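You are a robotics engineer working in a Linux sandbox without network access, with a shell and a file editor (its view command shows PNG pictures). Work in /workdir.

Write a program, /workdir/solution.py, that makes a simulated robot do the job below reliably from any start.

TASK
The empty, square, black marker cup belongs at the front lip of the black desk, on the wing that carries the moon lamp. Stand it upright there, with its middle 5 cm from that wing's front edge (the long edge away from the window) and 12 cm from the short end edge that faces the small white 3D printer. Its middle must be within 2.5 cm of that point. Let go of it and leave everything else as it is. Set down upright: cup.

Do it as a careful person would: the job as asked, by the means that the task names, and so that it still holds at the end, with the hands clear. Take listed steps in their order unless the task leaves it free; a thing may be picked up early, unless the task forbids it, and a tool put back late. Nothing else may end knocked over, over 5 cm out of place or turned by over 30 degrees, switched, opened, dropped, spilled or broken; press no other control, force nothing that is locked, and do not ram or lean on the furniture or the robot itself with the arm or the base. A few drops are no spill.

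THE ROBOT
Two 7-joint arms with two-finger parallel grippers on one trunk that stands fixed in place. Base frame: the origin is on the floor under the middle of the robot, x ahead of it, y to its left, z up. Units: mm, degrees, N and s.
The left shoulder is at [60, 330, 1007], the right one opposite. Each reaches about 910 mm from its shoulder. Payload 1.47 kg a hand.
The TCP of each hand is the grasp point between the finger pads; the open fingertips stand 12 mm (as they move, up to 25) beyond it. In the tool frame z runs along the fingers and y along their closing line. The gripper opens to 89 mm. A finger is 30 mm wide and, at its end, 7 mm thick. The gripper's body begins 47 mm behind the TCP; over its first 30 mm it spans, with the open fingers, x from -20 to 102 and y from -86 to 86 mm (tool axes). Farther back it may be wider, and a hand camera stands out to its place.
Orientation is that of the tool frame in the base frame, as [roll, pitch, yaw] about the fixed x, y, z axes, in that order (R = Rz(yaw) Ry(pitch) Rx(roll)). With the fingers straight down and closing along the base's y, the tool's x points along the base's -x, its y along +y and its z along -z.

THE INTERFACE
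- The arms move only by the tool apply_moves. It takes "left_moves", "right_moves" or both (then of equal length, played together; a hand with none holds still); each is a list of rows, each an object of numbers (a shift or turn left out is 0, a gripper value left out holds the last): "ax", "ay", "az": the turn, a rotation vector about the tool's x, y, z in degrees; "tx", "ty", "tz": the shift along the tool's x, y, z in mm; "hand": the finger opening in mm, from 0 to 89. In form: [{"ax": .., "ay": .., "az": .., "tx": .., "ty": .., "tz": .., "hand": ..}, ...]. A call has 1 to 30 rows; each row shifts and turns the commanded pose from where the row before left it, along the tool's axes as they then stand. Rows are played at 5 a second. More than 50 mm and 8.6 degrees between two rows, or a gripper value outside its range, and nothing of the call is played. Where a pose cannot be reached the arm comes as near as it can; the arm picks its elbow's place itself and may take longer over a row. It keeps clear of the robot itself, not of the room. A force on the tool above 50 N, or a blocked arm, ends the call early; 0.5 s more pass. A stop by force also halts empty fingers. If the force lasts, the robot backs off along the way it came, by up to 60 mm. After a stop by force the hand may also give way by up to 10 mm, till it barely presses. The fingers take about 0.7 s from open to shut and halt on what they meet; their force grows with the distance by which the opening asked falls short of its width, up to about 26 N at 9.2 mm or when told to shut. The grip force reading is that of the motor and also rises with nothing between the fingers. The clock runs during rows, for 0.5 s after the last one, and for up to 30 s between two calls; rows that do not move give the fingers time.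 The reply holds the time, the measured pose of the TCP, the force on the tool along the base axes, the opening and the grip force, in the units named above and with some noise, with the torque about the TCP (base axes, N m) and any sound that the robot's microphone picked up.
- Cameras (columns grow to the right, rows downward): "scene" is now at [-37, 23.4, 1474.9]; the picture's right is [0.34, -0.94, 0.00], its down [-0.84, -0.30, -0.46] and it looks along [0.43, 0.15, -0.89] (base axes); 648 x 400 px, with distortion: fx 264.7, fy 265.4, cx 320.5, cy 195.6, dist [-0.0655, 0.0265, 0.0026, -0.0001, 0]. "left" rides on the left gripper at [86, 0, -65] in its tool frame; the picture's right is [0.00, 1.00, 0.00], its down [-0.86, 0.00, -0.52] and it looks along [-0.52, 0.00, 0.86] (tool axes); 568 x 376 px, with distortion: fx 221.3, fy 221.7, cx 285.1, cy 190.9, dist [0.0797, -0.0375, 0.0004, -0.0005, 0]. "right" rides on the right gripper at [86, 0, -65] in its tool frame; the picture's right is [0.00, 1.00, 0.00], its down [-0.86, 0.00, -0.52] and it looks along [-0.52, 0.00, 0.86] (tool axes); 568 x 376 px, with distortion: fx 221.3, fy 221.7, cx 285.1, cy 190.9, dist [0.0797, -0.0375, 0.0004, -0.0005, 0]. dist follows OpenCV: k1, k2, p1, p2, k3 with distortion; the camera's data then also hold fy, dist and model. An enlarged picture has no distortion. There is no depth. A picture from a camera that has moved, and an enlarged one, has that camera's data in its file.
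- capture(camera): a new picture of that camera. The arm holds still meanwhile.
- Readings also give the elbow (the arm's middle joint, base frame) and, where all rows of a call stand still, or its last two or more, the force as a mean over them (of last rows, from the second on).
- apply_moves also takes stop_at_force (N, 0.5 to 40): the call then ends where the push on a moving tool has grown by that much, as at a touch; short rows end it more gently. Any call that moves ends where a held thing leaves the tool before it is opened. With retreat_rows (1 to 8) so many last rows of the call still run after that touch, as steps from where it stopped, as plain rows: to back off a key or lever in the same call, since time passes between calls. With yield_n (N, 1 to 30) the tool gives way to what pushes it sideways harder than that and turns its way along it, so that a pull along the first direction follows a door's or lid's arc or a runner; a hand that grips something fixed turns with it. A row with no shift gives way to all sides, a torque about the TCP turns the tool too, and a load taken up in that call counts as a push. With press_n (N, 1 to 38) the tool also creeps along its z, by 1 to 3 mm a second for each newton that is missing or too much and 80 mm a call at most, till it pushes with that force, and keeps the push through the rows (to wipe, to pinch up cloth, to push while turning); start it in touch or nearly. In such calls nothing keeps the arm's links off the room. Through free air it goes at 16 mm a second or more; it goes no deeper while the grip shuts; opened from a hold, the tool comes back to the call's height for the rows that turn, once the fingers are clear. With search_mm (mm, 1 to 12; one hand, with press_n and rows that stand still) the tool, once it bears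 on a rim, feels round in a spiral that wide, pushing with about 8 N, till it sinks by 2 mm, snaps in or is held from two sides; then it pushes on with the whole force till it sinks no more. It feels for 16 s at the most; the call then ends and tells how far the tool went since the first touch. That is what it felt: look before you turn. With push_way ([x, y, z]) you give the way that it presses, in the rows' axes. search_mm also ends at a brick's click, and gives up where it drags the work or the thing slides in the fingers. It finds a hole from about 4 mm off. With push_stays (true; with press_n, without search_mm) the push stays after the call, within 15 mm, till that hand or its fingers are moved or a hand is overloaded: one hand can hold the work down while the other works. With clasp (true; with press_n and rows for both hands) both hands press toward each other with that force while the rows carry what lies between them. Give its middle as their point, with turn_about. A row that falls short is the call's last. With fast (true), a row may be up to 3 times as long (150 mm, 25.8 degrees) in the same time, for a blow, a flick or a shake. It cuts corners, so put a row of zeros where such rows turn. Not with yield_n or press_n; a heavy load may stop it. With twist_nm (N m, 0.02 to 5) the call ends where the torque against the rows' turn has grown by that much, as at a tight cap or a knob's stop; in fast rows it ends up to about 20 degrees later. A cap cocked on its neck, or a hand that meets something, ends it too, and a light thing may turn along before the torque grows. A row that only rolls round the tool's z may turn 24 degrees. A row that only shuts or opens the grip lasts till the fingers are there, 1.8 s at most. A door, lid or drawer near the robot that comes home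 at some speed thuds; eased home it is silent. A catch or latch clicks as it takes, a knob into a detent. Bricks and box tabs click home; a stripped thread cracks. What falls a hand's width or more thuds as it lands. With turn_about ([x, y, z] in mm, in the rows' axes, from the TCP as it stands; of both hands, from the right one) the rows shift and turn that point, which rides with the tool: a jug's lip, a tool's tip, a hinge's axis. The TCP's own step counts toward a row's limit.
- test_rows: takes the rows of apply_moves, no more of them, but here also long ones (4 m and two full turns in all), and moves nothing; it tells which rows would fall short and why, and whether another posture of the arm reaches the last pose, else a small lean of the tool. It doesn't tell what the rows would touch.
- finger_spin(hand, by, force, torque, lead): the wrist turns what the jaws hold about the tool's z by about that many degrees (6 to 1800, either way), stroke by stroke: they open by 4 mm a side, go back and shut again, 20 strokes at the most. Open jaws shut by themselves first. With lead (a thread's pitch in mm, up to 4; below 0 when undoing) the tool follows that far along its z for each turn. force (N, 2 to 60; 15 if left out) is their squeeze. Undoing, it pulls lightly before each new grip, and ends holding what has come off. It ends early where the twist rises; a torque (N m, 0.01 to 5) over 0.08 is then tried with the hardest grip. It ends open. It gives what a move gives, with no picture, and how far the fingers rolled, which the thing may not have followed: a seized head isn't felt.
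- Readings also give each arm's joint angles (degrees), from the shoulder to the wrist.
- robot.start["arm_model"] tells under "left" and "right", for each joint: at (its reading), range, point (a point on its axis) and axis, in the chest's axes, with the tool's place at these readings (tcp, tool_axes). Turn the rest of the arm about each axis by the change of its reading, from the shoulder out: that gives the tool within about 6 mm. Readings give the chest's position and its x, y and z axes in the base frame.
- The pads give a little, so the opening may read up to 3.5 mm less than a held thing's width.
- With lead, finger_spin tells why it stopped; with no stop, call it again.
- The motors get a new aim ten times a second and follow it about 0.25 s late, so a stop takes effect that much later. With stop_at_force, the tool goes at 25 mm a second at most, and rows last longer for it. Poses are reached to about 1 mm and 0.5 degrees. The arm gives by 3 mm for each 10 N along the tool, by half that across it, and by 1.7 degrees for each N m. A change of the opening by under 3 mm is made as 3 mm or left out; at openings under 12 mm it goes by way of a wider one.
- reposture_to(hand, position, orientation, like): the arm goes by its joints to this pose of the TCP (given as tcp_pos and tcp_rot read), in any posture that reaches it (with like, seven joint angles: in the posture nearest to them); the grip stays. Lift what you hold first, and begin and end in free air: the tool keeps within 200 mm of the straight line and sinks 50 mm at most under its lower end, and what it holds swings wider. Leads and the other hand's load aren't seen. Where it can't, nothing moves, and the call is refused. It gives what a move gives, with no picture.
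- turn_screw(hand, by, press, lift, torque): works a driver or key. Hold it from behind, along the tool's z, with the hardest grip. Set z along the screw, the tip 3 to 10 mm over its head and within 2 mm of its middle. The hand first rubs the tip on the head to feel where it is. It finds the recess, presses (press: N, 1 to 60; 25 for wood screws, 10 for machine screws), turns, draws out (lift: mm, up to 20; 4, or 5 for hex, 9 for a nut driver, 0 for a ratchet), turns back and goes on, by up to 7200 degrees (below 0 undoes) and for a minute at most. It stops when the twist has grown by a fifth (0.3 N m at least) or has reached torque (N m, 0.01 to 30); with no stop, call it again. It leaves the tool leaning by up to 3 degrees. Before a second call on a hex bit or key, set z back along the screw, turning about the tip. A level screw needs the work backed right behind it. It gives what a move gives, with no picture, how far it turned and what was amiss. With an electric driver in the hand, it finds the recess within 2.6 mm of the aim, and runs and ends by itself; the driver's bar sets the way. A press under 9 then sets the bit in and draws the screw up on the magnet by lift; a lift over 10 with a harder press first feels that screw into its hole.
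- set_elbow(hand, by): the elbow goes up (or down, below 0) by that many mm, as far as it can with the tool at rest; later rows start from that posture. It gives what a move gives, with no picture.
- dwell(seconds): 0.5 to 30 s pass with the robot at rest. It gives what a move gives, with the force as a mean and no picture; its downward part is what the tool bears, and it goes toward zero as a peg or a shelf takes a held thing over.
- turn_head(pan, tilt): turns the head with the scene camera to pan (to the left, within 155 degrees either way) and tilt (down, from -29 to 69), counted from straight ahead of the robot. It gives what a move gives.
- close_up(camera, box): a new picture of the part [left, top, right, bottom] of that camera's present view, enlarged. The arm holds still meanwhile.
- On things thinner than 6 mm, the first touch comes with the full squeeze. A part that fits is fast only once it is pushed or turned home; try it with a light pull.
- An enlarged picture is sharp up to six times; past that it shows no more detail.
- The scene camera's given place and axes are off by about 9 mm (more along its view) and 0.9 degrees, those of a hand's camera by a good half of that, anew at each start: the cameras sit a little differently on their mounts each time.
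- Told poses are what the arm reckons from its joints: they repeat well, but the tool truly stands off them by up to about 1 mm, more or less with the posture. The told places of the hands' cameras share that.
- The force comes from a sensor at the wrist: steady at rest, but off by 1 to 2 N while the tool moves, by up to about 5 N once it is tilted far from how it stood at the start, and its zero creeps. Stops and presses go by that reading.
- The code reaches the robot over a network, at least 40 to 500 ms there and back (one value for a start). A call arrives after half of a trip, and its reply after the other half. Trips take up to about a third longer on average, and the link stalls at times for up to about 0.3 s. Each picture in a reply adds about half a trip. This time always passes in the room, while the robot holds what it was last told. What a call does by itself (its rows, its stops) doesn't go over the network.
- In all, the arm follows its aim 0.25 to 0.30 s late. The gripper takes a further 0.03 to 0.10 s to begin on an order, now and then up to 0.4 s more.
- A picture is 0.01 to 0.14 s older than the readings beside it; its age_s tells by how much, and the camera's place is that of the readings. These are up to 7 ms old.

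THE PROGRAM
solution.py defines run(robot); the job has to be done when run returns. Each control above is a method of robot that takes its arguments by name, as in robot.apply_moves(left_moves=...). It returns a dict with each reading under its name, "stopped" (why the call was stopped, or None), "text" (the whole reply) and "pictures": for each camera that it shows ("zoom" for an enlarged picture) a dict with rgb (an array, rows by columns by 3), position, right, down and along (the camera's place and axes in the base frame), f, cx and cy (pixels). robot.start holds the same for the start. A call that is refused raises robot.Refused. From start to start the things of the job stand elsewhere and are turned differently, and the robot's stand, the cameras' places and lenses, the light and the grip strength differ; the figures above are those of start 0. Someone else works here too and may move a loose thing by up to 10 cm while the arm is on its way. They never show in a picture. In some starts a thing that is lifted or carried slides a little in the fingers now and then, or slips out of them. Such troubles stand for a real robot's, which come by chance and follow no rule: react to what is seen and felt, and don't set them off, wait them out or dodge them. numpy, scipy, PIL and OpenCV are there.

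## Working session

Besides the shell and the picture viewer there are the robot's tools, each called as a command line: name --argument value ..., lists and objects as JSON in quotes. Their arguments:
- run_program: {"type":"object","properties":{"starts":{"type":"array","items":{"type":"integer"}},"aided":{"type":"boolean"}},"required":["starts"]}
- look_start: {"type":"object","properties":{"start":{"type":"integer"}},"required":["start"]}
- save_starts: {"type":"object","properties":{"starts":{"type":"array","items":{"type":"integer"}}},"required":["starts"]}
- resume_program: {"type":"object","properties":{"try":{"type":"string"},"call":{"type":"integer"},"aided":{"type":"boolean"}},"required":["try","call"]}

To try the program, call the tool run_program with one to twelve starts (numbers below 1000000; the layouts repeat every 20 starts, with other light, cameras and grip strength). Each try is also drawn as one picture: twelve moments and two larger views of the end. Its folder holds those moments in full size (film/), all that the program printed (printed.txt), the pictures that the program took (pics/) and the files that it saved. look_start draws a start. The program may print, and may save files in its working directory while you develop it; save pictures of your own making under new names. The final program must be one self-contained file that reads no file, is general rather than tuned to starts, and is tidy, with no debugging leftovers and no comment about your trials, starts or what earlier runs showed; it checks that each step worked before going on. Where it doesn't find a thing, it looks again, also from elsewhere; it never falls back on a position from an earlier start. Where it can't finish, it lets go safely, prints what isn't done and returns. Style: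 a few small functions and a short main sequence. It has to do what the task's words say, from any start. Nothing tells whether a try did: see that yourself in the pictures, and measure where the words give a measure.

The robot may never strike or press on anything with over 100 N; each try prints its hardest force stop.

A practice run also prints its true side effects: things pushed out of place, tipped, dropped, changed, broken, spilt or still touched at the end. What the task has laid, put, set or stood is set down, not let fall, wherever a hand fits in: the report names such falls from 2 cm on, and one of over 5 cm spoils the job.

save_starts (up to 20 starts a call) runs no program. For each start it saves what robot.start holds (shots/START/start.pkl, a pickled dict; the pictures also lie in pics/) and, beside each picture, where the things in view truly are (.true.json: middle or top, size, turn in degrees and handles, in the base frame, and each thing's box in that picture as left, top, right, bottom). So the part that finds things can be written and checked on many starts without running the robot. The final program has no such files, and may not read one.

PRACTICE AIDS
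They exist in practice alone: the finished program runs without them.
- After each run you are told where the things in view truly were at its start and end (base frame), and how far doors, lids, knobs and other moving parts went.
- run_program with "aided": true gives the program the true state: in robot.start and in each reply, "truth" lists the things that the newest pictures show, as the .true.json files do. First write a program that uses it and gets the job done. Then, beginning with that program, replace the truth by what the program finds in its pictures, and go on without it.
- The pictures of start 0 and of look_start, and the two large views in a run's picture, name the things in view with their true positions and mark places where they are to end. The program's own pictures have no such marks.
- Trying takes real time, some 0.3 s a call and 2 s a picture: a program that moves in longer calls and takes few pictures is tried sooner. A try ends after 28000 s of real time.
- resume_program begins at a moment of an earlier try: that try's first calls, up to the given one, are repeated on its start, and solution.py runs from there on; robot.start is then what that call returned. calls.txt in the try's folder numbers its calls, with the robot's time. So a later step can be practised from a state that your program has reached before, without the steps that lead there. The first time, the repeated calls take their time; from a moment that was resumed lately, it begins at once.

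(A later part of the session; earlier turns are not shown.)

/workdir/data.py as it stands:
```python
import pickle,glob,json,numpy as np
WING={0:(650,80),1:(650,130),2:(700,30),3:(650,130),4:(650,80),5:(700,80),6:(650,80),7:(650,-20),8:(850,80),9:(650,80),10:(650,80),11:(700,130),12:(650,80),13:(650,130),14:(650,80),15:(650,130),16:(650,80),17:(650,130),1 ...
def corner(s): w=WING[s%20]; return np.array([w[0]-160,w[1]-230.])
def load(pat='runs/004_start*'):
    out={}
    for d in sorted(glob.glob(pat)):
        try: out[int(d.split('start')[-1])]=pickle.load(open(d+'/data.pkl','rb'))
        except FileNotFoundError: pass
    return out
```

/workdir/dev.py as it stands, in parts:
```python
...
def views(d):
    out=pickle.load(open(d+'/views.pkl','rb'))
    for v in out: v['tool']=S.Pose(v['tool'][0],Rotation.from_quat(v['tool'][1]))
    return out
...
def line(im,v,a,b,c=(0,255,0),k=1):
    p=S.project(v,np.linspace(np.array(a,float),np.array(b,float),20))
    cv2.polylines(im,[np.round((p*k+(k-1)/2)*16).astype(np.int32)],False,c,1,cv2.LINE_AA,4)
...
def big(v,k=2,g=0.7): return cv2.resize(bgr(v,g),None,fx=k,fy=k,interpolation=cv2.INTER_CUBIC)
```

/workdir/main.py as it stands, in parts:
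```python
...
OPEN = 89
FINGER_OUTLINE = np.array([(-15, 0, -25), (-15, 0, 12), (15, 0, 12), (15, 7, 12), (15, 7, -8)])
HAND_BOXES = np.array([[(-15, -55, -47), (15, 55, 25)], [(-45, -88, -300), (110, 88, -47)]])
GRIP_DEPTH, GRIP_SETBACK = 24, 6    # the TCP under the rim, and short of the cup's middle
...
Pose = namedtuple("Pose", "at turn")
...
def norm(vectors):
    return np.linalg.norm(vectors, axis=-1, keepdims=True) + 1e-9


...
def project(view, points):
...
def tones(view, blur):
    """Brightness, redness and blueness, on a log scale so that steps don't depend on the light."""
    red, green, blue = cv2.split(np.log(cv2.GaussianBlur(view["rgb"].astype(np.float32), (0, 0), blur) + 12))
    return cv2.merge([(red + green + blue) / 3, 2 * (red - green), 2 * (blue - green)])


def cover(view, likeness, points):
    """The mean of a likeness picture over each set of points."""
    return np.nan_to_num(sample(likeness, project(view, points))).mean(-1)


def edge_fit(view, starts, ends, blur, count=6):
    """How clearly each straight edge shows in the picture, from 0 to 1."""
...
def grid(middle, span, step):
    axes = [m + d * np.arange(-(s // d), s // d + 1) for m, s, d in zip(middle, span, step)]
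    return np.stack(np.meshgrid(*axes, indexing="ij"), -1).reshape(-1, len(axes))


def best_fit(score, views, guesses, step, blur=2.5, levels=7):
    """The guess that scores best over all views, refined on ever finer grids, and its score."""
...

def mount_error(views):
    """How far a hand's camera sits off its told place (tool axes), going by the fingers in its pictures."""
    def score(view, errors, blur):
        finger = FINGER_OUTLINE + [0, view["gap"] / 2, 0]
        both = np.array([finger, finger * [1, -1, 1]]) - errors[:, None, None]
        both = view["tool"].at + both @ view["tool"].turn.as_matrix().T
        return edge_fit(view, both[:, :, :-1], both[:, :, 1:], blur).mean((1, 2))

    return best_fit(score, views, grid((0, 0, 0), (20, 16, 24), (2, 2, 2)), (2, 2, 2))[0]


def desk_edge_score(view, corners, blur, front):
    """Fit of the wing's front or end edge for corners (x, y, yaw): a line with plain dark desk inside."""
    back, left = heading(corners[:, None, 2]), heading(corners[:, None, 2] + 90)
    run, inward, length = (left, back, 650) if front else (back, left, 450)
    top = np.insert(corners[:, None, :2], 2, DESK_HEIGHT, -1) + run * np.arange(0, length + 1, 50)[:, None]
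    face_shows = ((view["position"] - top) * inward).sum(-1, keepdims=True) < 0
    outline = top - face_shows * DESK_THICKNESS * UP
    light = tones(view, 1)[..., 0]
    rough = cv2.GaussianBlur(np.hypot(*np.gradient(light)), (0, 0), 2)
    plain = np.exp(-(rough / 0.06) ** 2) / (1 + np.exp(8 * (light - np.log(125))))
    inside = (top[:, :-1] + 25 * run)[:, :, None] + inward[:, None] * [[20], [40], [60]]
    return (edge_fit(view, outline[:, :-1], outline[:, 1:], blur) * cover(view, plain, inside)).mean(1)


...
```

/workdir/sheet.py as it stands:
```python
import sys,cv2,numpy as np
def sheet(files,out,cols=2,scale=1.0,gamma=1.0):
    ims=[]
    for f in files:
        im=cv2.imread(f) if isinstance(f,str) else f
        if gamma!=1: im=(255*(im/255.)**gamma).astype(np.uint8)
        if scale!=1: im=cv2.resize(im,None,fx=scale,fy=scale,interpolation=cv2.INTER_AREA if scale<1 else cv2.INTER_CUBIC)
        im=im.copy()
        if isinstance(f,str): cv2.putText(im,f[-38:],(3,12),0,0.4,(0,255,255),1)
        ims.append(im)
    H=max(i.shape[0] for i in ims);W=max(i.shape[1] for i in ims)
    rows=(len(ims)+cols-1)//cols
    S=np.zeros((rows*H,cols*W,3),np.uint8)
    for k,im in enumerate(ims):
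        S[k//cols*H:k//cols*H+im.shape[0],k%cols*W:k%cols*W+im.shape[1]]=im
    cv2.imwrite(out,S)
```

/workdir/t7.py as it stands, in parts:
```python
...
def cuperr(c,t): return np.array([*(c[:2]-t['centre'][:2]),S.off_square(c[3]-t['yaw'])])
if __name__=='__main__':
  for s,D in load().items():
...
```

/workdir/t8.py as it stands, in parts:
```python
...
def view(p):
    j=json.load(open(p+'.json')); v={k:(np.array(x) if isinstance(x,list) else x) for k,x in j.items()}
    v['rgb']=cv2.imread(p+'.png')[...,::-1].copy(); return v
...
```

run_program --starts '[68,50,51,52,53,54,55,56,57,58,59,88]' --aided true

```text
start 68: the program ran to its end; ended at 88 s after 48 calls; force stops 0; side effects: none; picture: runs/007_start68/film.png
truly, at the start (base frame, mm): pen cup middle [803.0, 49.0, 802.0], turned 96.0 degrees; desk right wing top [850.0, 80.0, 750.0], turned 0.0 degrees
truly, at the end (base frame, mm): pen cup middle [752.0, -24.0, 802.0], turned 90.0 degrees; desk right wing top [850.0, 80.0, 750.0], turned 0.0 degrees
truly, parts that move: moon lamp power button slides from 0 (shut) to 2 (open) mm: -0 at the start, -0 to -0 on the way, -0 at the end; small printer bed slides from -10 (shut) to 120 (open) mm: -0 at the start, -0 to -0 on the way, -0 at the end; small printer print head slides from -135 (shut) to 5 (open) mm: 0 at the start, 0 to 0 on the way, 0 at the end; small printer arm slides from -112 (shut) to 80 (open) mm: -0.3 at the start, -0.3 to -0.3 on the way, -0.3 at the end
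Done: the cup stands upright, 7 mm from its place.

start 50: the program ran to its end; ended at 45 s after 31 calls; force stops 0; side effects: none; picture: runs/007_start50/film.png
truly, at the start (base frame, mm): pen cup middle [559.0, 115.0, 802.0], turned 106.0 degrees; desk right wing top [650.0, 80.0, 750.0], turned 0.0 degrees; mouse mat middle [682.0, 520.0, 751.0], turned -48.0 degrees; moon lamp middle [821.0, -35.0, 893.0], turned -60.0 degrees; moon lamp power button middle [774.0, -62.0, 806.0], slid to -0.0 (shut 0.0, open 2.0); computer mouse middle [720.0, 560.0, 771.0], turned -40.0 degrees
truly, at the end (base frame, mm): pen cup middle [542.0, -30.0, 802.0], turned 89.0 degrees; desk right wing top [650.0, 80.0, 750.0], turned 0.0 degrees; moon lamp middle [821.0, -35.0, 893.0], turned -60.0 degrees
truly, parts that move: moon lamp power button slides from 0 (shut) to 2 (open) mm: -0 at the start, -0 to -0 on the way, -0 at the end; small printer bed slides from -10 (shut) to 120 (open) mm: -0 at the start, -0 to -0 on the way, -0 at the end; small printer print head slides from -135 (shut) to 5 (open) mm: 0 at the start, 0 to 0 on the way, 0 at the end
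Done: the cup stands upright, 2 mm from its place.

start 51: the program ran to its end; ended at 45 s after 31 calls; force stops 0; side effects: none; picture: runs/007_start51/film.png
truly, at the start (base frame, mm): pen cup middle [568.0, 152.0, 802.0], turned 90.0 degrees
truly, at the end (base frame, mm): pen cup middle [594.0, 18.0, 802.0], turned 91.0 degrees; desk right wing top [700.0, 130.0, 750.0], turned 0.0 degrees
truly, parts that move: moon lamp power button slides from 0 (shut) to 2 (open) mm: -0 at the start, -0 to -0 on the way, -0 at the end; small printer bed slides from -10 (shut) to 120 (open) mm: -0 at the start, -0 to -0 on the way, -0 at the end; small printer print head slides from -135 (shut) to 5 (open) mm: 0 at the start, 0 to 0 on the way, 0 at the end
Done: the cup stands upright, 4 mm from its place.

start 52: the program ran to its end; ended at 58 s after 39 calls; force stops 0; side effects: none; picture: runs/007_start52/film.png
truly, at the start (base frame, mm): pen cup middle [607.0, 201.0, 802.0], turned -95.0 degrees; desk right wing top [650.0, 80.0, 750.0], turned 0.0 degrees; mouse mat middle [682.0, 520.0, 751.0], turned -48.0 degrees; computer mouse middle [720.0, 560.0, 771.0], turned -40.0 degrees
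truly, at the end (base frame, mm): pen cup middle [544.0, -34.0, 802.0], turned -90.0 degrees; desk right wing top [650.0, 80.0, 750.0], turned 0.0 degrees
truly, parts that move: upright monitor power button slides from 0 (shut) to 2 (open) mm: -0 at the start, -0 to -0 on the way, -0 at the end; moon lamp power button slides from 0 (shut) to 2 (open) mm: -0 at the start, -0 to -0 on the way, -0 at the end; small printer bed slides from -10 (shut) to 120 (open) mm: -0 at the start, -0 to -0 on the way, -0 at the end; small printer print head slides from -135 (shut) to 5 (open) mm: 0 at the start, 0 to 0 on the way, 0 at the end
Done: the cup stands upright, 4 mm from its place.

start 53: the program ran to its end; ended at 86 s after 52 calls; force stops 0; side effects: none; picture: runs/007_start53/film.png
truly, at the start (base frame, mm): pen cup middle [623.0, 177.0, 802.0], turned -16.0 degrees; desk right wing top [650.0, 130.0, 750.0], turned 0.0 degrees; mouse mat middle [682.0, 570.0, 751.0], turned -48.0 degrees; computer mouse middle [720.0, 610.0, 771.0], turned -40.0 degrees
truly, at the end (base frame, mm): pen cup middle [545.0, 29.0, 802.0], turned 0.0 degrees; desk right wing top [650.0, 130.0, 750.0], turned 0.0 degrees
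truly, parts that move: moon lamp power button slides from 0 (shut) to 2 (open) mm: -0 at the start, -0 to -0 on the way, -0 at the end; upright monitor power button slides from 0 (shut) to 2 (open) mm: -0 at the start, -0 to -0 on the way, -0 at the end; small printer bed slides from -10 (shut) to 120 (open) mm: -0 at the start, -0 to -0 on the way, -0 at the end; small printer print head slides from -135 (shut) to 5 (open) mm: 0 at the start, 0 to 0 on the way, 0 at the end
Done: the cup stands upright, 10 mm from its place.

start 54: the program ran to its end; ended at 45 s after 31 calls; force stops 0; side effects: none; picture: runs/007_start54/film.png
truly, at the start (base frame, mm): pen cup middle [576.0, 62.0, 802.0], turned -106.0 degrees; desk right wing top [650.0, 80.0, 750.0], turned 0.0 degrees; moon lamp power button middle [767.0, -62.0, 806.0], slid to -0.0 (shut 0.0, open 2.0); moon lamp middle [814.0, -35.0, 893.0], turned -60.0 degrees; small printer print head middle [760.0, -405.0, 778.0], slid to 0.0 (shut -135.0, open 5.0); small printer arm middle [781.0, -410.0, 777.0], slid to -0.3 (shut -112.0, open 80.0); round sign middle [700.0, -335.0, 626.0], turned -90.0 degrees
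truly, at the end (base frame, mm): pen cup middle [538.0, -29.0, 802.0], turned -90.0 degrees; desk right wing top [650.0, 80.0, 750.0], turned 0.0 degrees; moon lamp middle [814.0, -35.0, 893.0], turned -60.0 degrees
truly, parts that move: moon lamp power button slides from 0 (shut) to 2 (open) mm: -0 at the start, -0 to -0 on the way, -0 at the end; small printer print head slides from -135 (shut) to 5 (open) mm: 0 at the start, 0 to 0 on the way, 0 at the end; small printer arm slides from -112 (shut) to 80 (open) mm: -0.3 at the start, -0.3 to -0.3 on the way, -0.3 at the end; small printer bed slides from -10 (shut) to 120 (open) mm: -0 at the start, -0 to -0 on the way, -0 at the end
Done: the cup stands upright, 1 mm from its place.

start 55: the program ran to its end; ended at 54 s after 31 calls; force stops 0; side effects: none; picture: runs/007_start55/film.png
truly, at the start (base frame, mm): pen cup middle [618.0, 169.0, 802.0], turned 176.0 degrees; desk right wing top [650.0, 130.0, 750.0], turned 0.0 degrees; small printer print head middle [760.0, -355.0, 778.0], slid to 0.0 (shut -135.0, open 5.0); moon lamp power button middle [816.0, -12.0, 806.0], slid to -0.0 (shut 0.0, open 2.0); small printer arm middle [781.0, -360.0, 777.0], slid to -0.3 (shut -112.0, open 80.0); mouse mat middle [682.0, 570.0, 751.0], turned -48.0 degrees; moon lamp middle [863.0, 15.0, 893.0], turned -60.0 degrees; round sign middle [700.0, -285.0, 626.0], turned -90.0 degrees; small printer bed middle [704.0, -285.0, 619.0], slid to -0.0 (shut -10.0, open 120.0); computer mouse middle [720.0, 610.0, 771.0], turned -40.0 degrees
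truly, at the end (base frame, mm): pen cup middle [544.0, 24.0, 802.0], turned -180.0 degrees; desk right wing top [650.0, 130.0, 750.0], turned 0.0 degrees
truly, parts that move: small printer print head slides from -135 (shut) to 5 (open) mm: 0 at the start, 0 to 0 on the way, 0 at the end; moon lamp power button slides from 0 (shut) to 2 (open) mm: -0 at the start, -0 to -0 on the way, -0 at the end; small printer arm slides from -112 (shut) to 80 (open) mm: -0.3 at the start, -0.3 to -0.3 on the way, -0.3 at the end; small printer bed slides from -10 (shut) to 120 (open) mm: -0 at the start, -0 to -0 on the way, -0 at the end
Done: the cup stands upright, 5 mm from its place.

start 56: the program ran to its end; ended at 55 s after 31 calls; force stops 0; side effects: none; picture: runs/007_start56/film.png
truly, at the start (base frame, mm): pen cup middle [590.0, 110.0, 802.0], turned 0.0 degrees; desk right wing top [650.0, 80.0, 750.0], turned 0.0 degrees; moon lamp middle [796.0, -35.0, 893.0], turned -60.0 degrees; moon lamp power button middle [749.0, -62.0, 806.0], slid to -0.0 (shut 0.0, open 2.0); mouse mat middle [682.0, 520.0, 751.0], turned -48.0 degrees
truly, at the end (base frame, mm): pen cup middle [546.0, -31.0, 802.0], turned 0.0 degrees; desk right wing top [650.0, 80.0, 750.0], turned 0.0 degrees; moon lamp middle [796.0, -35.0, 893.0], turned -60.0 degrees
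truly, parts that move: moon lamp power button slides from 0 (shut) to 2 (open) mm: -0 at the start, -0 to -0 on the way, -0 at the end; small printer bed slides from -10 (shut) to 120 (open) mm: -0 at the start, -0 to -0 on the way, -0 at the end; small printer print head slides from -135 (shut) to 5 (open) mm: 0 at the start, 0 to 0 on the way, 0 at the end
Done: the cup stands upright, 2 mm from its place.

start 57: the program ran to its end; ended at 51 s after 31 calls; force stops 0; side effects: none; picture: runs/007_start57/film.png
truly, at the start (base frame, mm): pen cup middle [653.0, 63.0, 802.0], turned 171.0 degrees; desk right wing top [650.0, 130.0, 750.0], turned 0.0 degrees; mouse mat middle [682.0, 570.0, 751.0], turned -48.0 degrees
truly, at the end (base frame, mm): pen cup middle [544.0, 18.0, 802.0], turned -180.0 degrees; desk right wing top [650.0, 130.0, 750.0], turned 0.0 degrees
truly, parts that move: moon lamp power button slides from 0 (shut) to 2 (open) mm: -0 at the start, -0 to -0 on the way, -0 at the end; small printer bed slides from -10 (shut) to 120 (open) mm: -0 at the start, -0 to -0 on the way, -0 at the end; upright monitor power button slides from 0 (shut) to 2 (open) mm: -0 at the start, -0 to -0 on the way, -0 at the end; small printer print head slides from -135 (shut) to 5 (open) mm: 0 at the start, 0 to 0 on the way, 0 at the end; small printer arm slides from -112 (shut) to 80 (open) mm: -0.3 at the start, -0.3 to -0.3 on the way, -0.3 at the end
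Done: the cup stands upright, 6 mm from its place.

start 58: the program ran to its end; ended at 46 s after 31 calls; force stops 0; side effects: none; picture: runs/007_start58/film.png
truly, at the start (base frame, mm): pen cup middle [646.0, 92.0, 802.0], turned -97.0 degrees
truly, at the end (base frame, mm): pen cup middle [596.0, -28.0, 802.0], turned -90.0 degrees; desk right wing top [700.0, 80.0, 750.0], turned 0.0 degrees
truly, parts that move: moon lamp power button slides from 0 (shut) to 2 (open) mm: -0 at the start, -0 to -0 on the way, -0 at the end; small printer bed slides from -10 (shut) to 120 (open) mm: -0 at the start, -0 to -0 on the way, -0 at the end; small printer print head slides from -135 (shut) to 5 (open) mm: 0 at the start, 0 to 0 on the way, 0 at the end
Done: the cup stands upright, 3 mm from its place.

start 59: the program ran to its end; ended at 66 s after 39 calls; force stops 0; side effects: none; picture: runs/007_start59/film.png
truly, at the start (base frame, mm): pen cup middle [617.0, 60.0, 802.0], turned 0.0 degrees; moon lamp power button middle [775.0, -112.0, 806.0], slid to -0.0 (shut 0.0, open 2.0); moon lamp middle [822.0, -85.0, 893.0], turned -60.0 degrees
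truly, at the end (base frame, mm): pen cup middle [591.0, -79.0, 802.0], turned 0.0 degrees; desk right wing top [700.0, 30.0, 750.0], turned 0.0 degrees; moon lamp middle [822.0, -85.0, 893.0], turned -60.0 degrees
truly, parts that move: moon lamp power button slides from 0 (shut) to 2 (open) mm: -0 at the start, -0 to -0 on the way, -0 at the end; upright monitor power button slides from 0 (shut) to 2 (open) mm: -0 at the start, -0 to -0 on the way, -0 at the end; small printer bed slides from -10 (shut) to 120 (open) mm: -0 at the start, -0 to -0 on the way, -0 at the end; small printer print head slides from -135 (shut) to 5 (open) mm: 0 at the start, 0 to 0 on the way, 0 at the end
Done: the cup stands upright, 1 mm from its place.

start 88: the program ran to its end; ended at 49 s after 33 calls; force stops 0; side effects: none; picture: runs/007_start88/film.png
truly, at the start (base frame, mm): pen cup middle [803.0, 49.0, 802.0], turned 96.0 degrees; desk right wing top [850.0, 80.0, 750.0], turned 0.0 degrees
truly, at the end (base frame, mm): pen cup middle [737.0, -31.0, 802.0], turned 89.0 degrees; desk right wing top [850.0, 80.0, 750.0], turned 0.0 degrees
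truly, parts that move: moon lamp power button slides from 0 (shut) to 2 (open) mm: -0 at the start, -0 to -0 on the way, -0 at the end; small printer bed slides from -10 (shut) to 120 (open) mm: -0 at the start, -0 to -0 on the way, -0 at the end; small printer print head slides from -135 (shut) to 5 (open) mm: 0 at the start, 0 to 0 on the way, 0 at the end
Done: the cup stands upright, 4 mm from its place.
```

```bash
cd /workdir && sed -i 's/11:(650,130)/11:(700,130)/; s/19:(650,30)/19:(700,30)/' data.py && show(){ echo == $1; grep -v "fit \|test \|TEXT stopped in row" runs/$1/log.txt | sed 's/ elbow=[^]]*]//; s/rot=[^]]*]//; s/stop=None//; s/the force on the tool changed.*got/FORCE/; s/np.float64//' | grep -v "gap=88.8.*n=[35] \|, 11[01][0-9]\.[0-9]\]" | cut -c1-170; }; show 007_start53 | head -34; show 006_start46 | head -16; grep -h "TEXT" runs/007*/log.txt | cut -c1-120 | sort | uniq -c
```

```text
== 007_start53
       cup [621.7 176.4 750.  -17.2] truth [([623.0, 177.0, 802.0], -16.0, 0)]
       grasp Grasp(hand='right', yaw=(-17.18582710625), tilt=30)
  22.0 move right n=17 pos=[556.4, 196.9, 939.5]  gap=88.8 gf=0.1 F=[-0.5, -0.2, 0.7]  
       cup [626.1 176.1 750.  -16.8] truth [([623.0, 177.0, 802.0], -16.0, 0)]
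  25.9 move right n=2 pos=[589.6, 187.2, 885.8]  gap=88.8 gf=0.0 F=[0.4, 0.2, 0.2]  
       cup [708.4  81.  750.  -53.7] truth [([651.0, 108.0, 802.0], -16.0, 0)]
  30.0 move right n=2 pos=[559.1, 195.8, 940.6]  gap=88.8 gf=0.1 F=[-0.3, -0.1, -0.4]  
       grasp None
  34.2 move right n=7 pos=[516.3, 208.3, 1018.3]  gap=88.8 gf=0.1 F=[0.0, 0.0, 0.9]  
       cup [654.1 110.5 750.  -17.3] truth [([651.0, 108.0, 802.0], -16.0, 0)]
       grasp Grasp(hand='right', yaw=(-17.30341073125), tilt=20)
  52.6 move right n=16 pos=[610.2, 123.9, 941.9]  gap=88.8 gf=0.0 F=[0.1, -0.5, 0.5]  
       cup [651.7 108.1 750.  -16.6] truth [([651.0, 108.0, 802.0], -16.0, 0)]
  56.9 move right n=2 pos=[626.6, 115.4, 885.7]  gap=88.8 gf=0.0 F=[0.4, -0.1, 0.5]  
       cup [651.  108.7 750.  -16.1] truth [([651.0, 108.0, 802.0], -16.0, 0)]
  63.1 move right n=6 pos=[645.7, 110.4, 831.4]  gap=88.8 gf=0.0 F=[0.2, -0.1, 0.0]  
  64.8 move right n=3 pos=[645.6, 110.3, 831.5]  gap=75.2 gf=25.6 F=[0.4, 0.2, 0.0]  
  66.0 move right n=2 pos=[644.9, 110.1, 847.5]  gap=75.2 gf=25.3 F=[0.2, -0.1, -1.6]  
  68.4 move right n=7 pos=[564.8, 110.6, 849.3]  gap=75.2 gf=26.0 F=[0.1, 0.1, -2.1]  
  71.0 move right n=8 pos=[539.4, 29.8, 849.0]  gap=75.2 gf=25.8 F=[0.2, 0.1, -1.8]  
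  73.3 move right n=10 pos=[539.7, 28.8, 831.5]  gap=75.2 gf=25.2 F=[0.2, -0.2, -1.9] stop=stopped in row 7 (right hand): FORCE 
  74.9 move right n=3 pos=[539.7, 28.7, 831.5]  gap=88.4 gf=0.0 F=[0.1, 0.1, 0.1]  
  77.0 move right n=6 pos=[499.7, 28.0, 941.2]  gap=88.4 gf=0.0 F=[-0.3, -0.1, -0.2]  
       cup [547.4  29.5 750.    1.5] truth [([545.0, 29.0, 802.0], 0.0, 0)]
== 006_start46
       cup [581.3  87.3 750.   -2.7] truth [([582.0, 89.0, 802.0], 87.0, 0)]
       grasp Grasp(hand='right', yaw=(-2.7250042687499985), tilt=20)
  19.4 move right n=14 pos=[535.8, 90.4, 941.1]  gap=88.8 gf=0.1 F=[-0.4, 0.0, 0.7]  
       cup [582.6  87.7 750.   -2.8] truth [([582.0, 89.0, 802.0], 87.0, 0)]
  23.2 move right n=2 pos=[556.6, 88.3, 886.7]  gap=88.8 gf=0.0 F=[-0.1, 0.0, 0.5]  
       cup [583.2  88.2 750.   -3. ] truth [([582.0, 89.0, 802.0], 87.0, 0)]
  29.0 move right n=6 pos=[578.3, 88.9, 830.2]  gap=88.8 gf=0.1 F=[-0.2, -0.1, 0.5]  
  30.8 move right n=3 pos=[578.1, 88.7, 830.0]  gap=75.2 gf=27.7 F=[-0.6, -0.1, 0.5]  
  32.0 move right n=2 pos=[576.7, 88.9, 848.9]  gap=75.2 gf=28.2 F=[-0.2, 0.0, -2.0]  
  33.2 move right n=2 pos=[559.2, 88.3, 848.9]  gap=75.2 gf=28.3 F=[-0.2, -0.1, -1.7]  
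  36.0 move right n=10 pos=[533.6, -20.2, 849.6]  gap=75.2 gf=27.8 F=[-0.1, 0.0, -1.6]  
  38.3 move right n=10 pos=[534.5, -19.6, 830.5]  gap=75.2 gf=27.6 F=[-0.3, -0.1, -1.0] stop=stopped in row 8 (right hand): FORCE 
  39.9 move right n=3 pos=[534.5, -19.5, 830.4]  gap=88.4 gf=0.0 F=[-0.1, -0.1, 0.1]  
  42.0 move right n=6 pos=[494.9, -20.5, 940.2]  gap=88.4 gf=0.1 F=[-0.3, 0.0, 0.7]  
       cup [ 5.384e+02 -1.970e+01  7.500e+02  5.000e-01] truth [([539.0, -19.0, 802.0], 90.0, 0)]
      1        TEXT time: 26.9 | left_tcp_pos: [762.7, 48.1, 909.6] | left_tcp_rot: [-180.0, 19.9, -174.6] | left_wrist_force: [
      1        TEXT time: 34.1 | left_tcp_pos: [370.0, 320.1, 1109.2] | left_tcp_rot: [179.9, 10.3, -180.0] | left_wrist_force: 
      1        TEXT time: 34.1 | left_tcp_pos: [370.5, 320.2, 1110.1] | left_tcp_rot: [179.9, 9.7, 179.8] | left_wrist_force: [-
      1        TEXT time: 34.1 | left_tcp_pos: [533.8, -29.2, 850.6] | left_tcp_rot: [180.0, 19.8, 178.8] | left_wrist_force: [-
      1        TEXT time: 34.2 | left_tcp_pos: [370.2, 320.3, 1110.1] | left_tcp_rot: [-179.9, 10.3, 179.9] | left_wrist_force: 
      1        TEXT time: 35.2 | left_tcp_pos: [370.2, 320.3, 1110.1] | left_tcp_rot: [-179.9, 10.3, 179.9] | left_wrist_force: 
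      1        TEXT time: 36.3 | left_tcp_pos: [370.4, 319.9, 1109.7] | left_tcp_rot: [-180.0, 9.8, 179.9] | left_wrist_force: [
      1        TEXT time: 37.4 | left_tcp_pos: [731.1, -30.9, 836.1] | left_tcp_rot: [-179.9, 30.3, 179.4] | left_wrist_force: [
      1        TEXT time: 38.9 | left_tcp_pos: [370.8, 320.1, 1110.5] | left_tcp_rot: [179.9, 10.0, -180.0] | left_wrist_force: 
      1        TEXT time: 41.8 | left_tcp_pos: [371.6, 319.4, 1110.4] | left_tcp_rot: [179.6, 10.3, 179.6] | left_wrist_force: [
      1        TEXT time: 42.1 | left_tcp_pos: [371.0, 319.3, 1110.5] | left_tcp_rot: [179.7, 10.1, 179.9] | left_wrist_force: [
      1        TEXT time: 46.9 | left_tcp_pos: [370.1, 319.9, 1109.9] | left_tcp_rot: [-180.0, 10.0, 179.9] | left_wrist_force: 
      1        TEXT time: 53.2 | left_tcp_pos: [583.2, -80.2, 831.5] | left_tcp_rot: [179.8, 19.8, 179.9] | left_wrist_force: [-
      1        TEXT time: 73.3 | left_tcp_pos: [369.8, 319.9, 1109.6] | left_tcp_rot: [-179.9, 9.8, 179.9] | left_wrist_force: [
      1        TEXT time: 73.8 | left_tcp_pos: [370.5, 319.8, 1110.0] | left_tcp_rot: [179.9, 10.0, 179.9] | left_wrist_force: [
```

```bash
cd /workdir && grep -h "corner_score" runs/006_start46/log.txt runs/007_start53/log.txt; grep -v "fit \|TEXT" runs/007_start68/log.txt | sed 's/stop=None//; s/the force on the tool changed.*got/FORCE/; s/np.float64//; s/gap=.*F=[^]]*]//' | grep -v ", 11[01][0-9]\.[0-9]\] rot" | cut -c1-220 | head -24; grep -h "stop=[^N]" runs/007*/log.txt | sed 's/gap=.*stop=//; s/rot=[^]]*]//; s/the force on.*//' | cut -c1-150
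```

```text
       fit corner_score [0, 1] [ 4.894e+02 -1.399e+02 -1.000e-01] 0.32
       fit corner_score [4, 5] [ 4.892e+02 -1.533e+02 -1.000e-01] 0.29
       fit corner_score [8, 9] [ 4.886e+02 -1.522e+02 -1.000e-01] 0.27
       fit corner_score [0, 1] [ 495.6 -100.3    0.3] 0.41
       fit corner_score [4, 5] [495.5 -91.4   0. ] 0.37
       fit corner_score [8, 9] [ 495.7 -100.7    0.4] 0.38
   2.0 move left n=6 pos=[492.9, 205.1, 1099.7] rot=[-180.0, 0.1, -180.0]   elbow=[138.8, 430.9, 1274.9] 
       cup [790.5  53.3 750.    4.7] truth [([803.0, 49.0, 802.0], 96.0, 0)]
       test every row is in reach
       grasp Grasp(hand='left', yaw=(4.690168299375003), tilt=20)
  22.5 move left n=15 pos=[745.2, 51.8, 940.5] rot=[179.9, 19.9, -175.3]   elbow=[328.1, 304.9, 1133.0] 
       cup [803.9  48.8 750.    5.9] truth [([803.0, 49.0, 802.0], 96.0, 0)]
  26.9 move left n=2 pos=[762.7, 48.1, 909.6] rot=[-180.0, 19.9, -174.6]   elbow=[350.0, 299.9, 1069.0] 
  29.9 move left n=6 pos=[722.4, 43.7, 1020.0] rot=[-180.0, 20.0, -174.6]   elbow=[332.9, 301.9, 1121.8] 
       cup [788.3 -26.1 750.    2.9] truth [([791.0, -31.0, 802.0], 96.0, 0)]
       test left hand would fall short: row 4, 5, 10, 11 (row 4: the arm is stretched; short by 49.0 mm and 0.0 degrees; no clear posture reaches the last pose fr
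       test right hand would fall short: row 11 (row 11: the arm is stretched; short by 8.0 mm and 0.0 degrees; no clear posture reaches the last pose from here; 
       test left hand would fall short: row 11 (row 11: the arm is stretched; short by 4.0 mm and 0.0 degrees; no clear posture reaches the last pose from here; i
       test every row is in reach
       grasp Grasp(hand='right', yaw=(2.885346530625), tilt=30)
  52.1 move right n=14 pos=[718.2, -29.2, 941.1] rot=[179.8, 29.8, -177.1]   elbow=[298.2, -326.1, 1185.0] 
       cup [781.2 -25.3 750.    5. ] truth [([791.0, -31.0, 802.0], 96.0, 0)]
  57.5 move right n=2 pos=[743.6, -28.3, 886.4] rot=[179.9, 29.9, -175.3]   elbow=[320.9, -320.0, 1149.1] 
       cup [781.4 -24.  750.    7. ] truth [([791.0, -31.0, 802.0], 96.0, 0)]
  64.2 move right n=7 pos=[774.6, -25.2, 831.0] rot=[-179.9, 30.1, -172.7]   elbow=[343.9, -311.1, 1093.1] 
  66.0 move right n=3 pos=[774.6, -24.7, 832.2] rot=[-179.8, 30.3, -172.8]   elbow=[343.9, -311.1, 1093.9] 
  67.5 move right n=2 pos=[775.6, -25.8, 846.7] rot=[-179.9, 29.6, -172.8]   elbow=[342.9, -310.9, 1098.0] 
  69.1 move right n=2 pos=[759.4, -24.9, 850.0] rot=[-179.9, 29.7, -172.8]   elbow=[338.0, -321.0, 1112.1] 
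  71.5 move right n=3 pos=[733.8, -24.8, 848.3] rot=[179.6, 30.4, 179.6]   elbow=[330.1, -323.1, 1131.8] 
  73.8 move right n=10 pos=[734.2, -24.7, 832.5] rot=[179.6, 30.4, 179.7]  stop=stopped in row 7 (right hand): FORCE elbow=[334.1, -322.0, 1123.8] 
  34.1 move left n=10 pos=[533.8, -29.2, 850.6]  stopped in row 2 (left hand): 
  34.1 move right n=10 pos=[588.6, 18.2, 831.1]  stopped in row 8 (right hand): 
  46.9 move right n=10 pos=[537.2, -34.7, 832.1]  stopped in row 7 (right hand): 
  73.3 move right n=10 pos=[539.7, 28.8, 831.5]  stopped in row 7 (right hand): 
  34.1 move right n=10 pos=[531.4, -29.5, 831.8]  stopped in row 7 (right hand): 
  41.8 move right n=10 pos=[538.0, 23.7, 831.4]  stopped in row 7 (right hand): 
  42.1 move right n=10 pos=[538.1, -31.3, 831.1]  stopped in row 7 (right hand): 
  38.9 move right n=10 pos=[532.6, 17.5, 849.8]  stopped in row 2 (right hand): 
  36.3 move right n=10 pos=[589.9, -28.6, 831.0]  stopped in row 7 (right hand): 
  53.2 move left n=10 pos=[583.2, -80.2, 831.5]  stopped in row 7 (left hand): 
  73.8 move right n=10 pos=[734.2, -24.7, 832.5]  stopped in row 7 (right hand): 
  37.4 move left n=10 pos=[731.1, -30.9, 836.1]  stopped in row 6 (left hand): 
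```

```bash
cd /workdir && for f in $(grep -l "stop=stopped in row 2" runs/00[67]*/log.txt); do echo == $f; grep -B4 -A3 "stop=stopped in row 2" $f | grep -v TEXT | sed 's/ elbow=[^]]*]//; s/rot=[^]]*]//; s/stop=None//; s/the force on the tool changed.*got/FORCE/' | cut -c1-150; done | head -50
```

```text
== runs/006_start42/log.txt
  29.7 move right n=3 pos=[649.3, -48.3, 830.6]  gap=75.2 gf=27.8 F=[-0.3, 0.4, 1.5]  
  30.8 move right n=2 pos=[646.8, -48.0, 847.9]  gap=75.2 gf=27.4 F=[-0.2, 0.3, -2.0]  
  32.3 move right n=4 pos=[608.2, -48.3, 849.4]  gap=75.2 gf=28.3 F=[0.5, 0.2, -1.3]  
  33.7 move right n=4 pos=[581.9, -77.1, 849.7]  gap=75.2 gf=28.6 F=[0.5, 0.3, -0.5]  
  34.8 move right n=10 pos=[582.5, -76.9, 849.6]  gap=75.2 gf=28.4 F=[0.2, 0.2, 0.3] stop=stopped in row 2 (right hand): FORCE 
  36.3 move right n=3 pos=[582.1, -78.2, 849.6]  gap=88.5 gf=0.1 F=[0.1, 0.3, 0.0]  
  38.2 move right n=6 pos=[542.4, -78.0, 959.3]  gap=88.5 gf=0.1 F=[0.0, 0.0, -0.1]  
  40.0 move left n=5 pos=[449.5, 169.4, 1109.4]  gap=88.9 gf=0.0 F=[-0.1, 1.0, -0.5]  
== runs/006_start43/log.txt
  28.2 move left n=3 pos=[530.3, 105.2, 831.1]  gap=75.2 gf=27.7 F=[0.2, -0.4, 0.2]  
  29.4 move left n=2 pos=[529.9, 104.4, 849.0]  gap=75.2 gf=27.8 F=[-0.4, 0.2, -1.9]  
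  30.4 move left n=1 pos=[530.5, 104.8, 850.0]  gap=75.2 gf=28.1 F=[-0.8, 0.1, -1.7]  
  32.8 move left n=8 pos=[532.8, 16.4, 849.9]  gap=74.9 gf=27.1 F=[-2.1, 0.9, 4.8]  
  34.0 move left n=10 pos=[532.4, 15.4, 850.2]  gap=74.9 gf=27.9 F=[-0.8, -0.6, 0.9] stop=stopped in row 2 (left hand): FORCE 
  35.4 move left n=3 pos=[533.6, 16.3, 849.8]  gap=88.4 gf=0.1 F=[-0.7, -0.1, 0.2]  
  37.3 move left n=6 pos=[492.8, 16.3, 959.7]  gap=88.4 gf=0.1 F=[-0.4, -0.2, 0.0]  
  39.6 move left n=7 pos=[450.8, 170.6, 1110.4]  gap=88.4 gf=0.1 F=[-0.1, 0.0, -0.1]  
== runs/006_start44/log.txt
  29.9 move left n=3 pos=[632.0, -1.3, 830.6]  gap=75.2 gf=27.6 F=[-0.7, 0.3, 1.1]  
  30.9 move left n=2 pos=[632.2, -1.4, 848.8]  gap=75.2 gf=27.7 F=[-0.1, 0.0, -2.0]  
  32.9 move left n=7 pos=[557.1, -1.1, 851.1]  gap=75.2 gf=28.0 F=[1.1, -0.4, 2.3]  
  34.4 move left n=4 pos=[533.1, -31.3, 851.2]  gap=75.2 gf=27.6 F=[1.2, 0.8, 4.9]  
  35.5 move left n=10 pos=[532.3, -31.6, 851.2]  gap=75.2 gf=27.6 F=[-0.1, 0.3, -0.6] stop=stopped in row 2 (left hand): FORCE 
  36.9 move left n=3 pos=[532.5, -32.0, 851.2]  gap=88.3 gf=0.1 F=[-0.1, 0.0, 0.0]  
  39.6 move left n=6 pos=[493.5, -31.4, 959.9]  gap=88.3 gf=0.1 F=[-0.2, 0.1, -0.1]  
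  42.6 move left n=8 pos=[449.9, 169.0, 1109.8]  gap=88.3 gf=0.0 F=[0.2, 0.0, -0.2]  
== runs/007_start50/log.txt
  28.0 move left n=3 pos=[551.6, 113.1, 831.0]  gap=75.1 gf=27.4 F=[-0.5, 0.2, 0.6]  
  29.1 move left n=2 pos=[551.4, 113.8, 848.9]  gap=75.1 gf=28.3 F=[0.0, 0.0, -1.7]  
  30.0 move left n=1 pos=[552.0, 112.8, 849.1]  gap=75.1 gf=28.1 F=[-0.4, 0.1, -1.7]  
  33.0 move left n=12 pos=[533.8, -29.2, 850.3]  gap=74.9 gf=27.4 F=[0.7, 0.8, 2.9]  
  34.1 move left n=10 pos=[533.8, -29.2, 850.6]  gap=74.9 gf=27.7 F=[-0.9, 0.3, 1.4] stop=stopped in row 2 (left hand): FORCE 
  35.6 move left n=3 pos=[534.3, -28.5, 850.5]  gap=88.3 gf=0.1 F=[-0.4, 0.3, 0.2]  
  37.5 move left n=6 pos=[493.8, -28.3, 960.9]  gap=88.3 gf=0.0 F=[0.1, -0.1, 0.1]  
== runs/007_start57/log.txt
  32.3 move right n=3 pos=[646.3, 64.6, 831.3]  gap=74.8 gf=28.3 F=[-0.7, 0.0, 0.1]  
  33.5 move right n=2 pos=[645.9, 64.1, 848.8]  gap=74.8 gf=27.2 F=[-0.2, -0.3, -2.3]  
  35.9 move right n=8 pos=[559.1, 64.0, 850.0]  gap=75.7 gf=28.0 F=[0.0, -0.5, 1.0]  
  37.7 move right n=5 pos=[533.1, 18.0, 849.8]  gap=75.1 gf=28.2 F=[1.2, 0.9, 4.1]  
  38.9 move right n=10 pos=[532.6, 17.5, 849.8]  gap=75.1 gf=27.8 F=[-0.5, -0.8, 0.9] stop=stopped in row 2 (right hand): FORCE 
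  40.5 move right n=3 pos=[532.8, 17.7, 849.8]  gap=88.4 gf=0.0 F=[-0.2, -0.2, -0.1]  
  42.5 move right n=6 pos=[493.1, 18.1, 959.9]  gap=88.4 gf=0.1 F=[-0.4, -0.2, -0.4]  
```

```bash
cd /workdir && ls runs/006_start44/film runs/007_start57/film && python3 -c "
from sheet import sheet
import glob,cv2
f=sorted(glob.glob('runs/006_start44/film/*'))
print([cv2.imread(x).shape for x in f[:2]])
"
```

```text
runs/006_start44/film:
00_0s.png
01_6s.png
02_6s.png
03_13s.png
04_19s.png
05_24s.png
06_24s.png
07_30s.png
08_35s.png
09_43s.png
10_43s.png
11_47s.png

runs/007_start57/film:
00_0s.png
01_6s.png
02_15s.png
03_15s.png
04_21s.png
05_26s.png
06_32s.png
07_38s.png
08_44s.png
09_44s.png
10_50s.png
11_51s.png
[(400, 640, 3), (400, 640, 3)]
```

View /workdir/runs/007_start57/film.png

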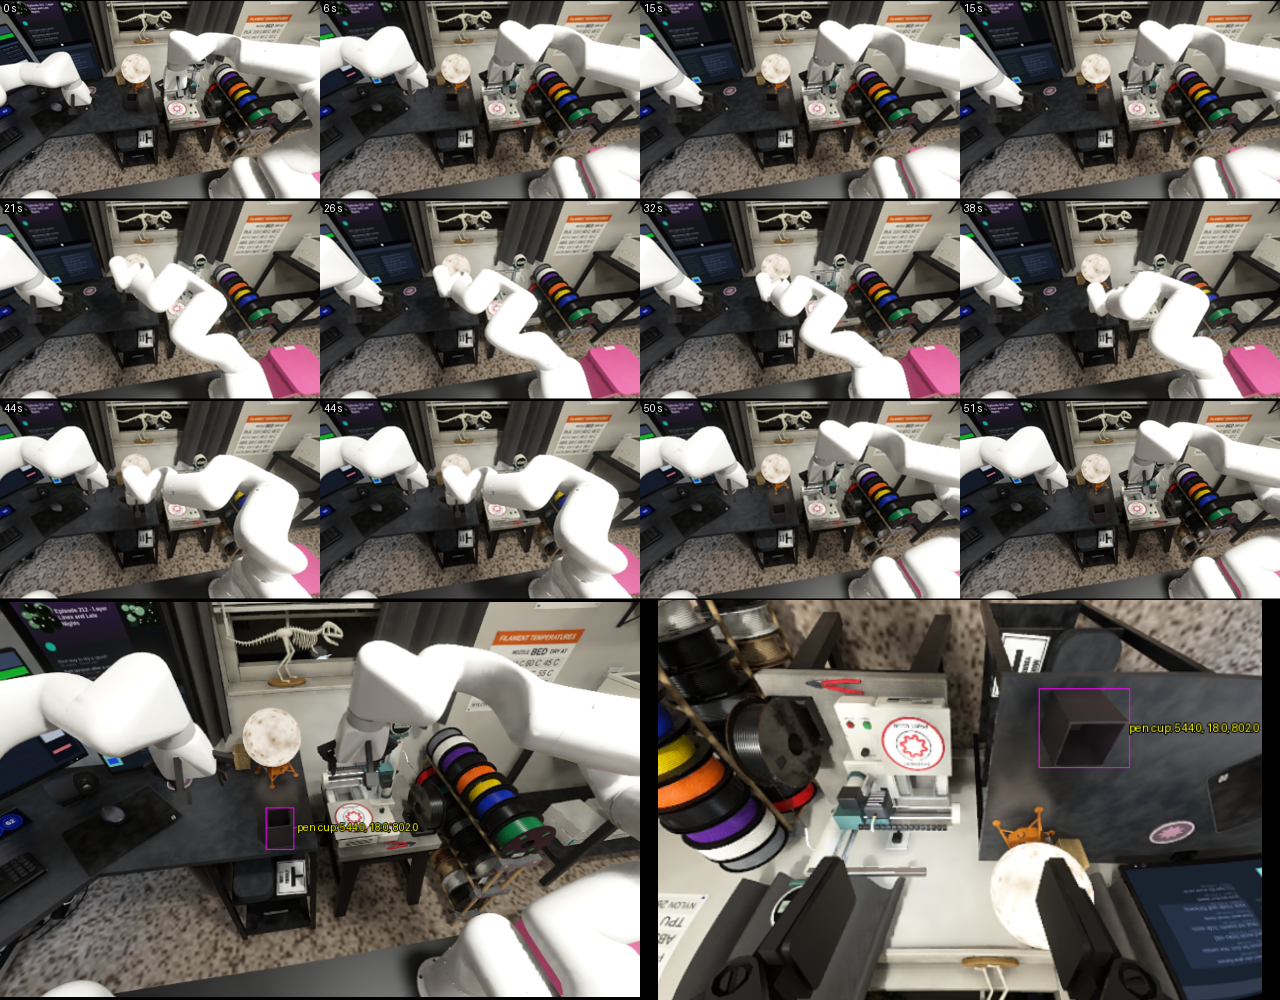

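```bash
cd /workdir && cat >> dev.py <<'E'
import os
def startviews(d):
    s=int(d.split('start')[-1]); out={}
    if os.path.exists(d+'/start.pkl'):
        st=pickle.load(open(d+'/start.pkl','rb'))
        for h in ('left','right'):
            t=Rotation.from_euler('xyz',st[h+'_tcp_rot'],degrees=True)
            out[h]=[dict(st['pictures'][h],tool=S.Pose(np.array(st[h+'_tcp_pos'],float),t),gap=st[h+'_finger_gap'])]
    return out
def raw(d):
    out=startviews(d)
    for v in views(d): out.setdefault(v['hand'],[]).append(dict(v,position=v['told']))
    return out
def runs(pat='runs/00[67]*'): return [d for d in sorted(glob.glob(pat)) if os.path.exists(d+'/views.pkl')]
E
cat > t9.py <<'E'
from dev import *
from multiprocessing import Pool
INS=np.array([(-12,0,z) for z in (-20,-10,0,9)]+[(0,0,9),(12,1,9),(15,4,5),(15,4,-5)],float)
def mk(dark,crease,prod,prior):
    def score(view, errors, blur):
        def place(P):
            f=P+[0,view['gap']/2,0]; b=np.array([f,f*[1,-1,1]])-errors[:,None,None]
            return view["tool"].at + b @ view["tool"].turn.as_matrix().T
        both=place(S.FINGER_OUTLINE)
        e=S.edge_fit(view, both[:, :, :-1], both[:, :, 1:], blur)
        if crease:
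            c=place(np.array([(15,0,12),(15,0,-20.)])); e=np.concatenate([e,S.edge_fit(view,c[:,:,:1],c[:,:,1:],blur)],2)
        e=e.mean(2)
        if dark:
            T=S.tones(view,1)
            like=1/(1+np.exp(6*(T[...,0]-np.log(dark))))*np.exp(-(T[...,1]**2+T[...,2]**2)/0.4**2)
            e=e*S.cover(view,like,place(INS))**2
        s=np.sqrt(e.prod(1)) if prod else e.mean(1)
        return s*np.exp(-prior*(errors**2).sum(1)/100)
    return score
V={'old':mk(0,0,0,0),'dark':mk(120,0,0,0),'dark+prod':mk(120,0,1,0),'d+p+crease':mk(120,1,1,0),'d+p+prior':mk(120,0,1,0.02)}
G=S.grid((0,0,0),(20,16,24),(2,2,2))
def job(a):
    d,h=a; vs=raw(d)[h]
    ref,f=S.best_fit(V['dark+prod'],vs[:8],G,(2,2,2))
    res={}
    for k,sc in V.items():
        res[k]=[np.linalg.norm(S.best_fit(sc,x,G,(2,2,2))[0]-ref) for x in (vs[:1],vs[1:2],vs[:2])]
    return d,h,len(vs),ref,f,res
if __name__=='__main__':
    with Pool(os.cpu_count()) as p: R=p.map(job,[(d,h) for d in runs() for h in('left','right')])
    for k in V:
        E=np.array([r[5][k] for r in R]); print(k,'med',np.median(E,0),'max',E.max(0),'n>3',(E>3).sum(0))
    for r in R:
        if max(r[5]['dark+prod'])>3 or '68' in r[0]: print(r[0],r[1],r[2],r[3],round(float(r[4]),2),{k:np.round(v,0).tolist() for k,v in r[5].items()})
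    print(np.std([r[3] for r in R],0),np.mean([r[3] for r in R],0),np.abs([r[3] for r in R]).max(0), min(r[4] for r in R))
E
nproc; time OMP_NUM_THREADS=1 python3 t9.py
```

```text
2
old med [0.5 0.6 0.4] max [23.7 16.5 19.3] n>3 [6 3 3]
dark med [0.5 0.6 0.3] max [9.5 9.5 9.8] n>3 [3 2 1]
dark+prod med [0.5 0.5 0.3] max [5.9 1.5 1.3] n>3 [2 0 0]
d+p+crease med [0.6 0.6 0.4] max [3.5 1.2 1.7] n>3 [1 0 0]
d+p+prior med [0.5 0.4 0.3] max [5.9 1.4 1.3] n>3 [2 0 0]
runs/006_start68 left 13 [ 3.3 -0.8  1.9] 0.52 {'old': [0.0, 1.0, 1.0], 'dark': [1.0, 0.0, 0.0], 'dark+prod': [0.0, 0.0, 0.0], 'd+p+crease': [1.0, 1.0, 1.0], 'd+p+prior': [1.0, 0.0, 0.0]}
runs/006_start68 right 7 [-1.3  4.1 10.3] 0.31 {'old': [10.0, 17.0, 16.0], 'dark': [9.0, 9.0, 10.0], 'dark+prod': [1.0, 0.0, 0.0], 'd+p+crease': [1.0, 0.0, 1.0], 'd+p+prior': [0.0, 0.0, 0.0]}
runs/007_start58 left 3 [-6.3  8.3  0.7] 0.52 {'old': [0.0, 0.0, 0.0], 'dark': [6.0, 0.0, 0.0], 'dark+prod': [6.0, 0.0, 1.0], 'd+p+crease': [1.0, 1.0, 1.0], 'd+p+prior': [6.0, 0.0, 1.0]}
runs/007_start68 left 5 [ 3.4 -0.8  1.7] 0.57 {'old': [0.0, 0.0, 0.0], 'dark': [1.0, 1.0, 0.0], 'dark+prod': [1.0, 0.0, 0.0], 'd+p+crease': [1.0, 1.0, 0.0], 'd+p+prior': [1.0, 1.0, 0.0]}
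runs/007_start68 right 6 [-1.2  4.1 10.1] 0.28 {'old': [19.0, 9.0, 19.0], 'dark': [4.0, 9.0, 0.0], 'dark+prod': [4.0, 1.0, 0.0], 'd+p+crease': [4.0, 1.0, 1.0], 'd+p+prior': [4.0, 0.0, 0.0]}
[3.9 3.5 4.9] [-0.9  0.3  1.3] [11.2  8.3 13.9] 0.276600056886673
real	1m52.290s
user	3m2.732s
sys	0m25.437s
```

```bash
cd /workdir && python3 - <<'E'
s=open('main.py').read()
s=s.replace('''FINGER_OUTLINE = np.array([(-15, 0, -25), (-15, 0, 12), (15, 0, 12), (15, 7, 12), (15, 7, -8)])
''','''FINGER_EDGES = np.array([[(-15, 0, -25), (-15, 0, 12)], [(-15, 0, 12), (15, 0, 12)], [(15, 0, 12), (15, 7, 12)],
                         [(15, 7, 12), (15, 7, -8)], [(15, 0, 12), (15, 0, -20)]])
FINGER_SPOTS = np.array([(-12, 0, -20), (-12, 0, -10), (-12, 0, 0), (-12, 0, 9), (0, 0, 9), (12, 1, 9), (15, 4, 0)])
''')
a=s.index('def mount_error'); b=s.index('def desk_edge_score')
s=s[:a]+'''def fingers_score(view, errors, blur):
    """Fit of both fingers, if the camera sat off its told place by these errors: their edges, dark grey inside."""
    def on_fingers(points):
        finger = points.reshape(-1, 3) + [0, view["gap"] / 2, 0]
        both = np.array([finger, finger * [1, -1, 1]]) - errors[:, None, None]
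        return view["tool"].at + both @ view["tool"].turn.as_matrix().T

    light, red, blue = cv2.split(tones(view, 1))
    dark_grey = np.exp(-(red ** 2 + blue ** 2) / 0.16) / (1 + np.exp(6 * (light - np.log(120))))
    edges = edge_fit(view, on_fingers(FINGER_EDGES[:, 0]), on_fingers(FINGER_EDGES[:, 1]), blur).mean(2)
    return np.sqrt((edges * cover(view, dark_grey, on_fingers(FINGER_SPOTS)) ** 2).prod(1))


def mount_error(views):
    """How far a hand's camera sits off its told place (tool axes), going by the fingers in its pictures."""
    return best_fit(fingers_score, views, grid((0, 0, 0), (20, 16, 24), (2, 2, 2)), (2, 2, 2))[0]


'''+s[b:]
open('main.py','w').write(s)
E
cat >> dev.py <<'E'
def fixed(d):
    """views with the present calibration, as the program would have had them"""
    acc=startviews(d); out=[]
    for v in views(d):
        a=acc.setdefault(v['hand'],[]); a.append(dict(v,position=v['told']))
        out.append(dict(v,position=v['told']+v['tool'].turn.apply(S.mount_error(a[-6:]))))
    return out
def cached(d):
    p=d+'/fixed.pkl'
    if not os.path.exists(p): pickle.dump([dict(v,tool=tuple(v['tool'])) for v in fixed(d)],open(p,'wb'))
    return [dict(v,tool=S.Pose(*v['tool'])) for v in pickle.load(open(p,'rb'))]
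def surveys(vs): return [(a,b) for a,b in zip(vs,vs[1:]) if a['hand']=='left' and b['hand']=='right' and a['tool'].at[2]>1090 and b['tool'].at[2]>1090]
def num(d): return int(d.split('start')[-1])
E
time OMP_NUM_THREADS=1 python3 - <<'E'
from dev import *
from multiprocessing import Pool
def f(d): cached(d)
with Pool(2) as p: p.map(f,runs())
ims=[]
for d,k in (('runs/006_start46',0),('runs/007_start53',1)):
  for v in surveys(cached(d))[k]:
    im=big(v,2); c=np.append(corner(num(d)),750)
    for a,b in ((c+[0,100,0],c+[0,200,0]),(c+[100,0,0],c+[200,0,0])): line(im,v,a,b,k=2)
    p=S.project(v,c+[150,100,0])*2; x=int(np.clip(p[0]-330,0,1136-660)); y=int(np.clip(p[1]-230,0,752-460))
    ims.append(im[y:y+460,x:x+660])
sheet(ims,'pics/t.png',2)
E
```

```text
real	1m13.242s
user	2m6.159s
sys	0m11.367s
```

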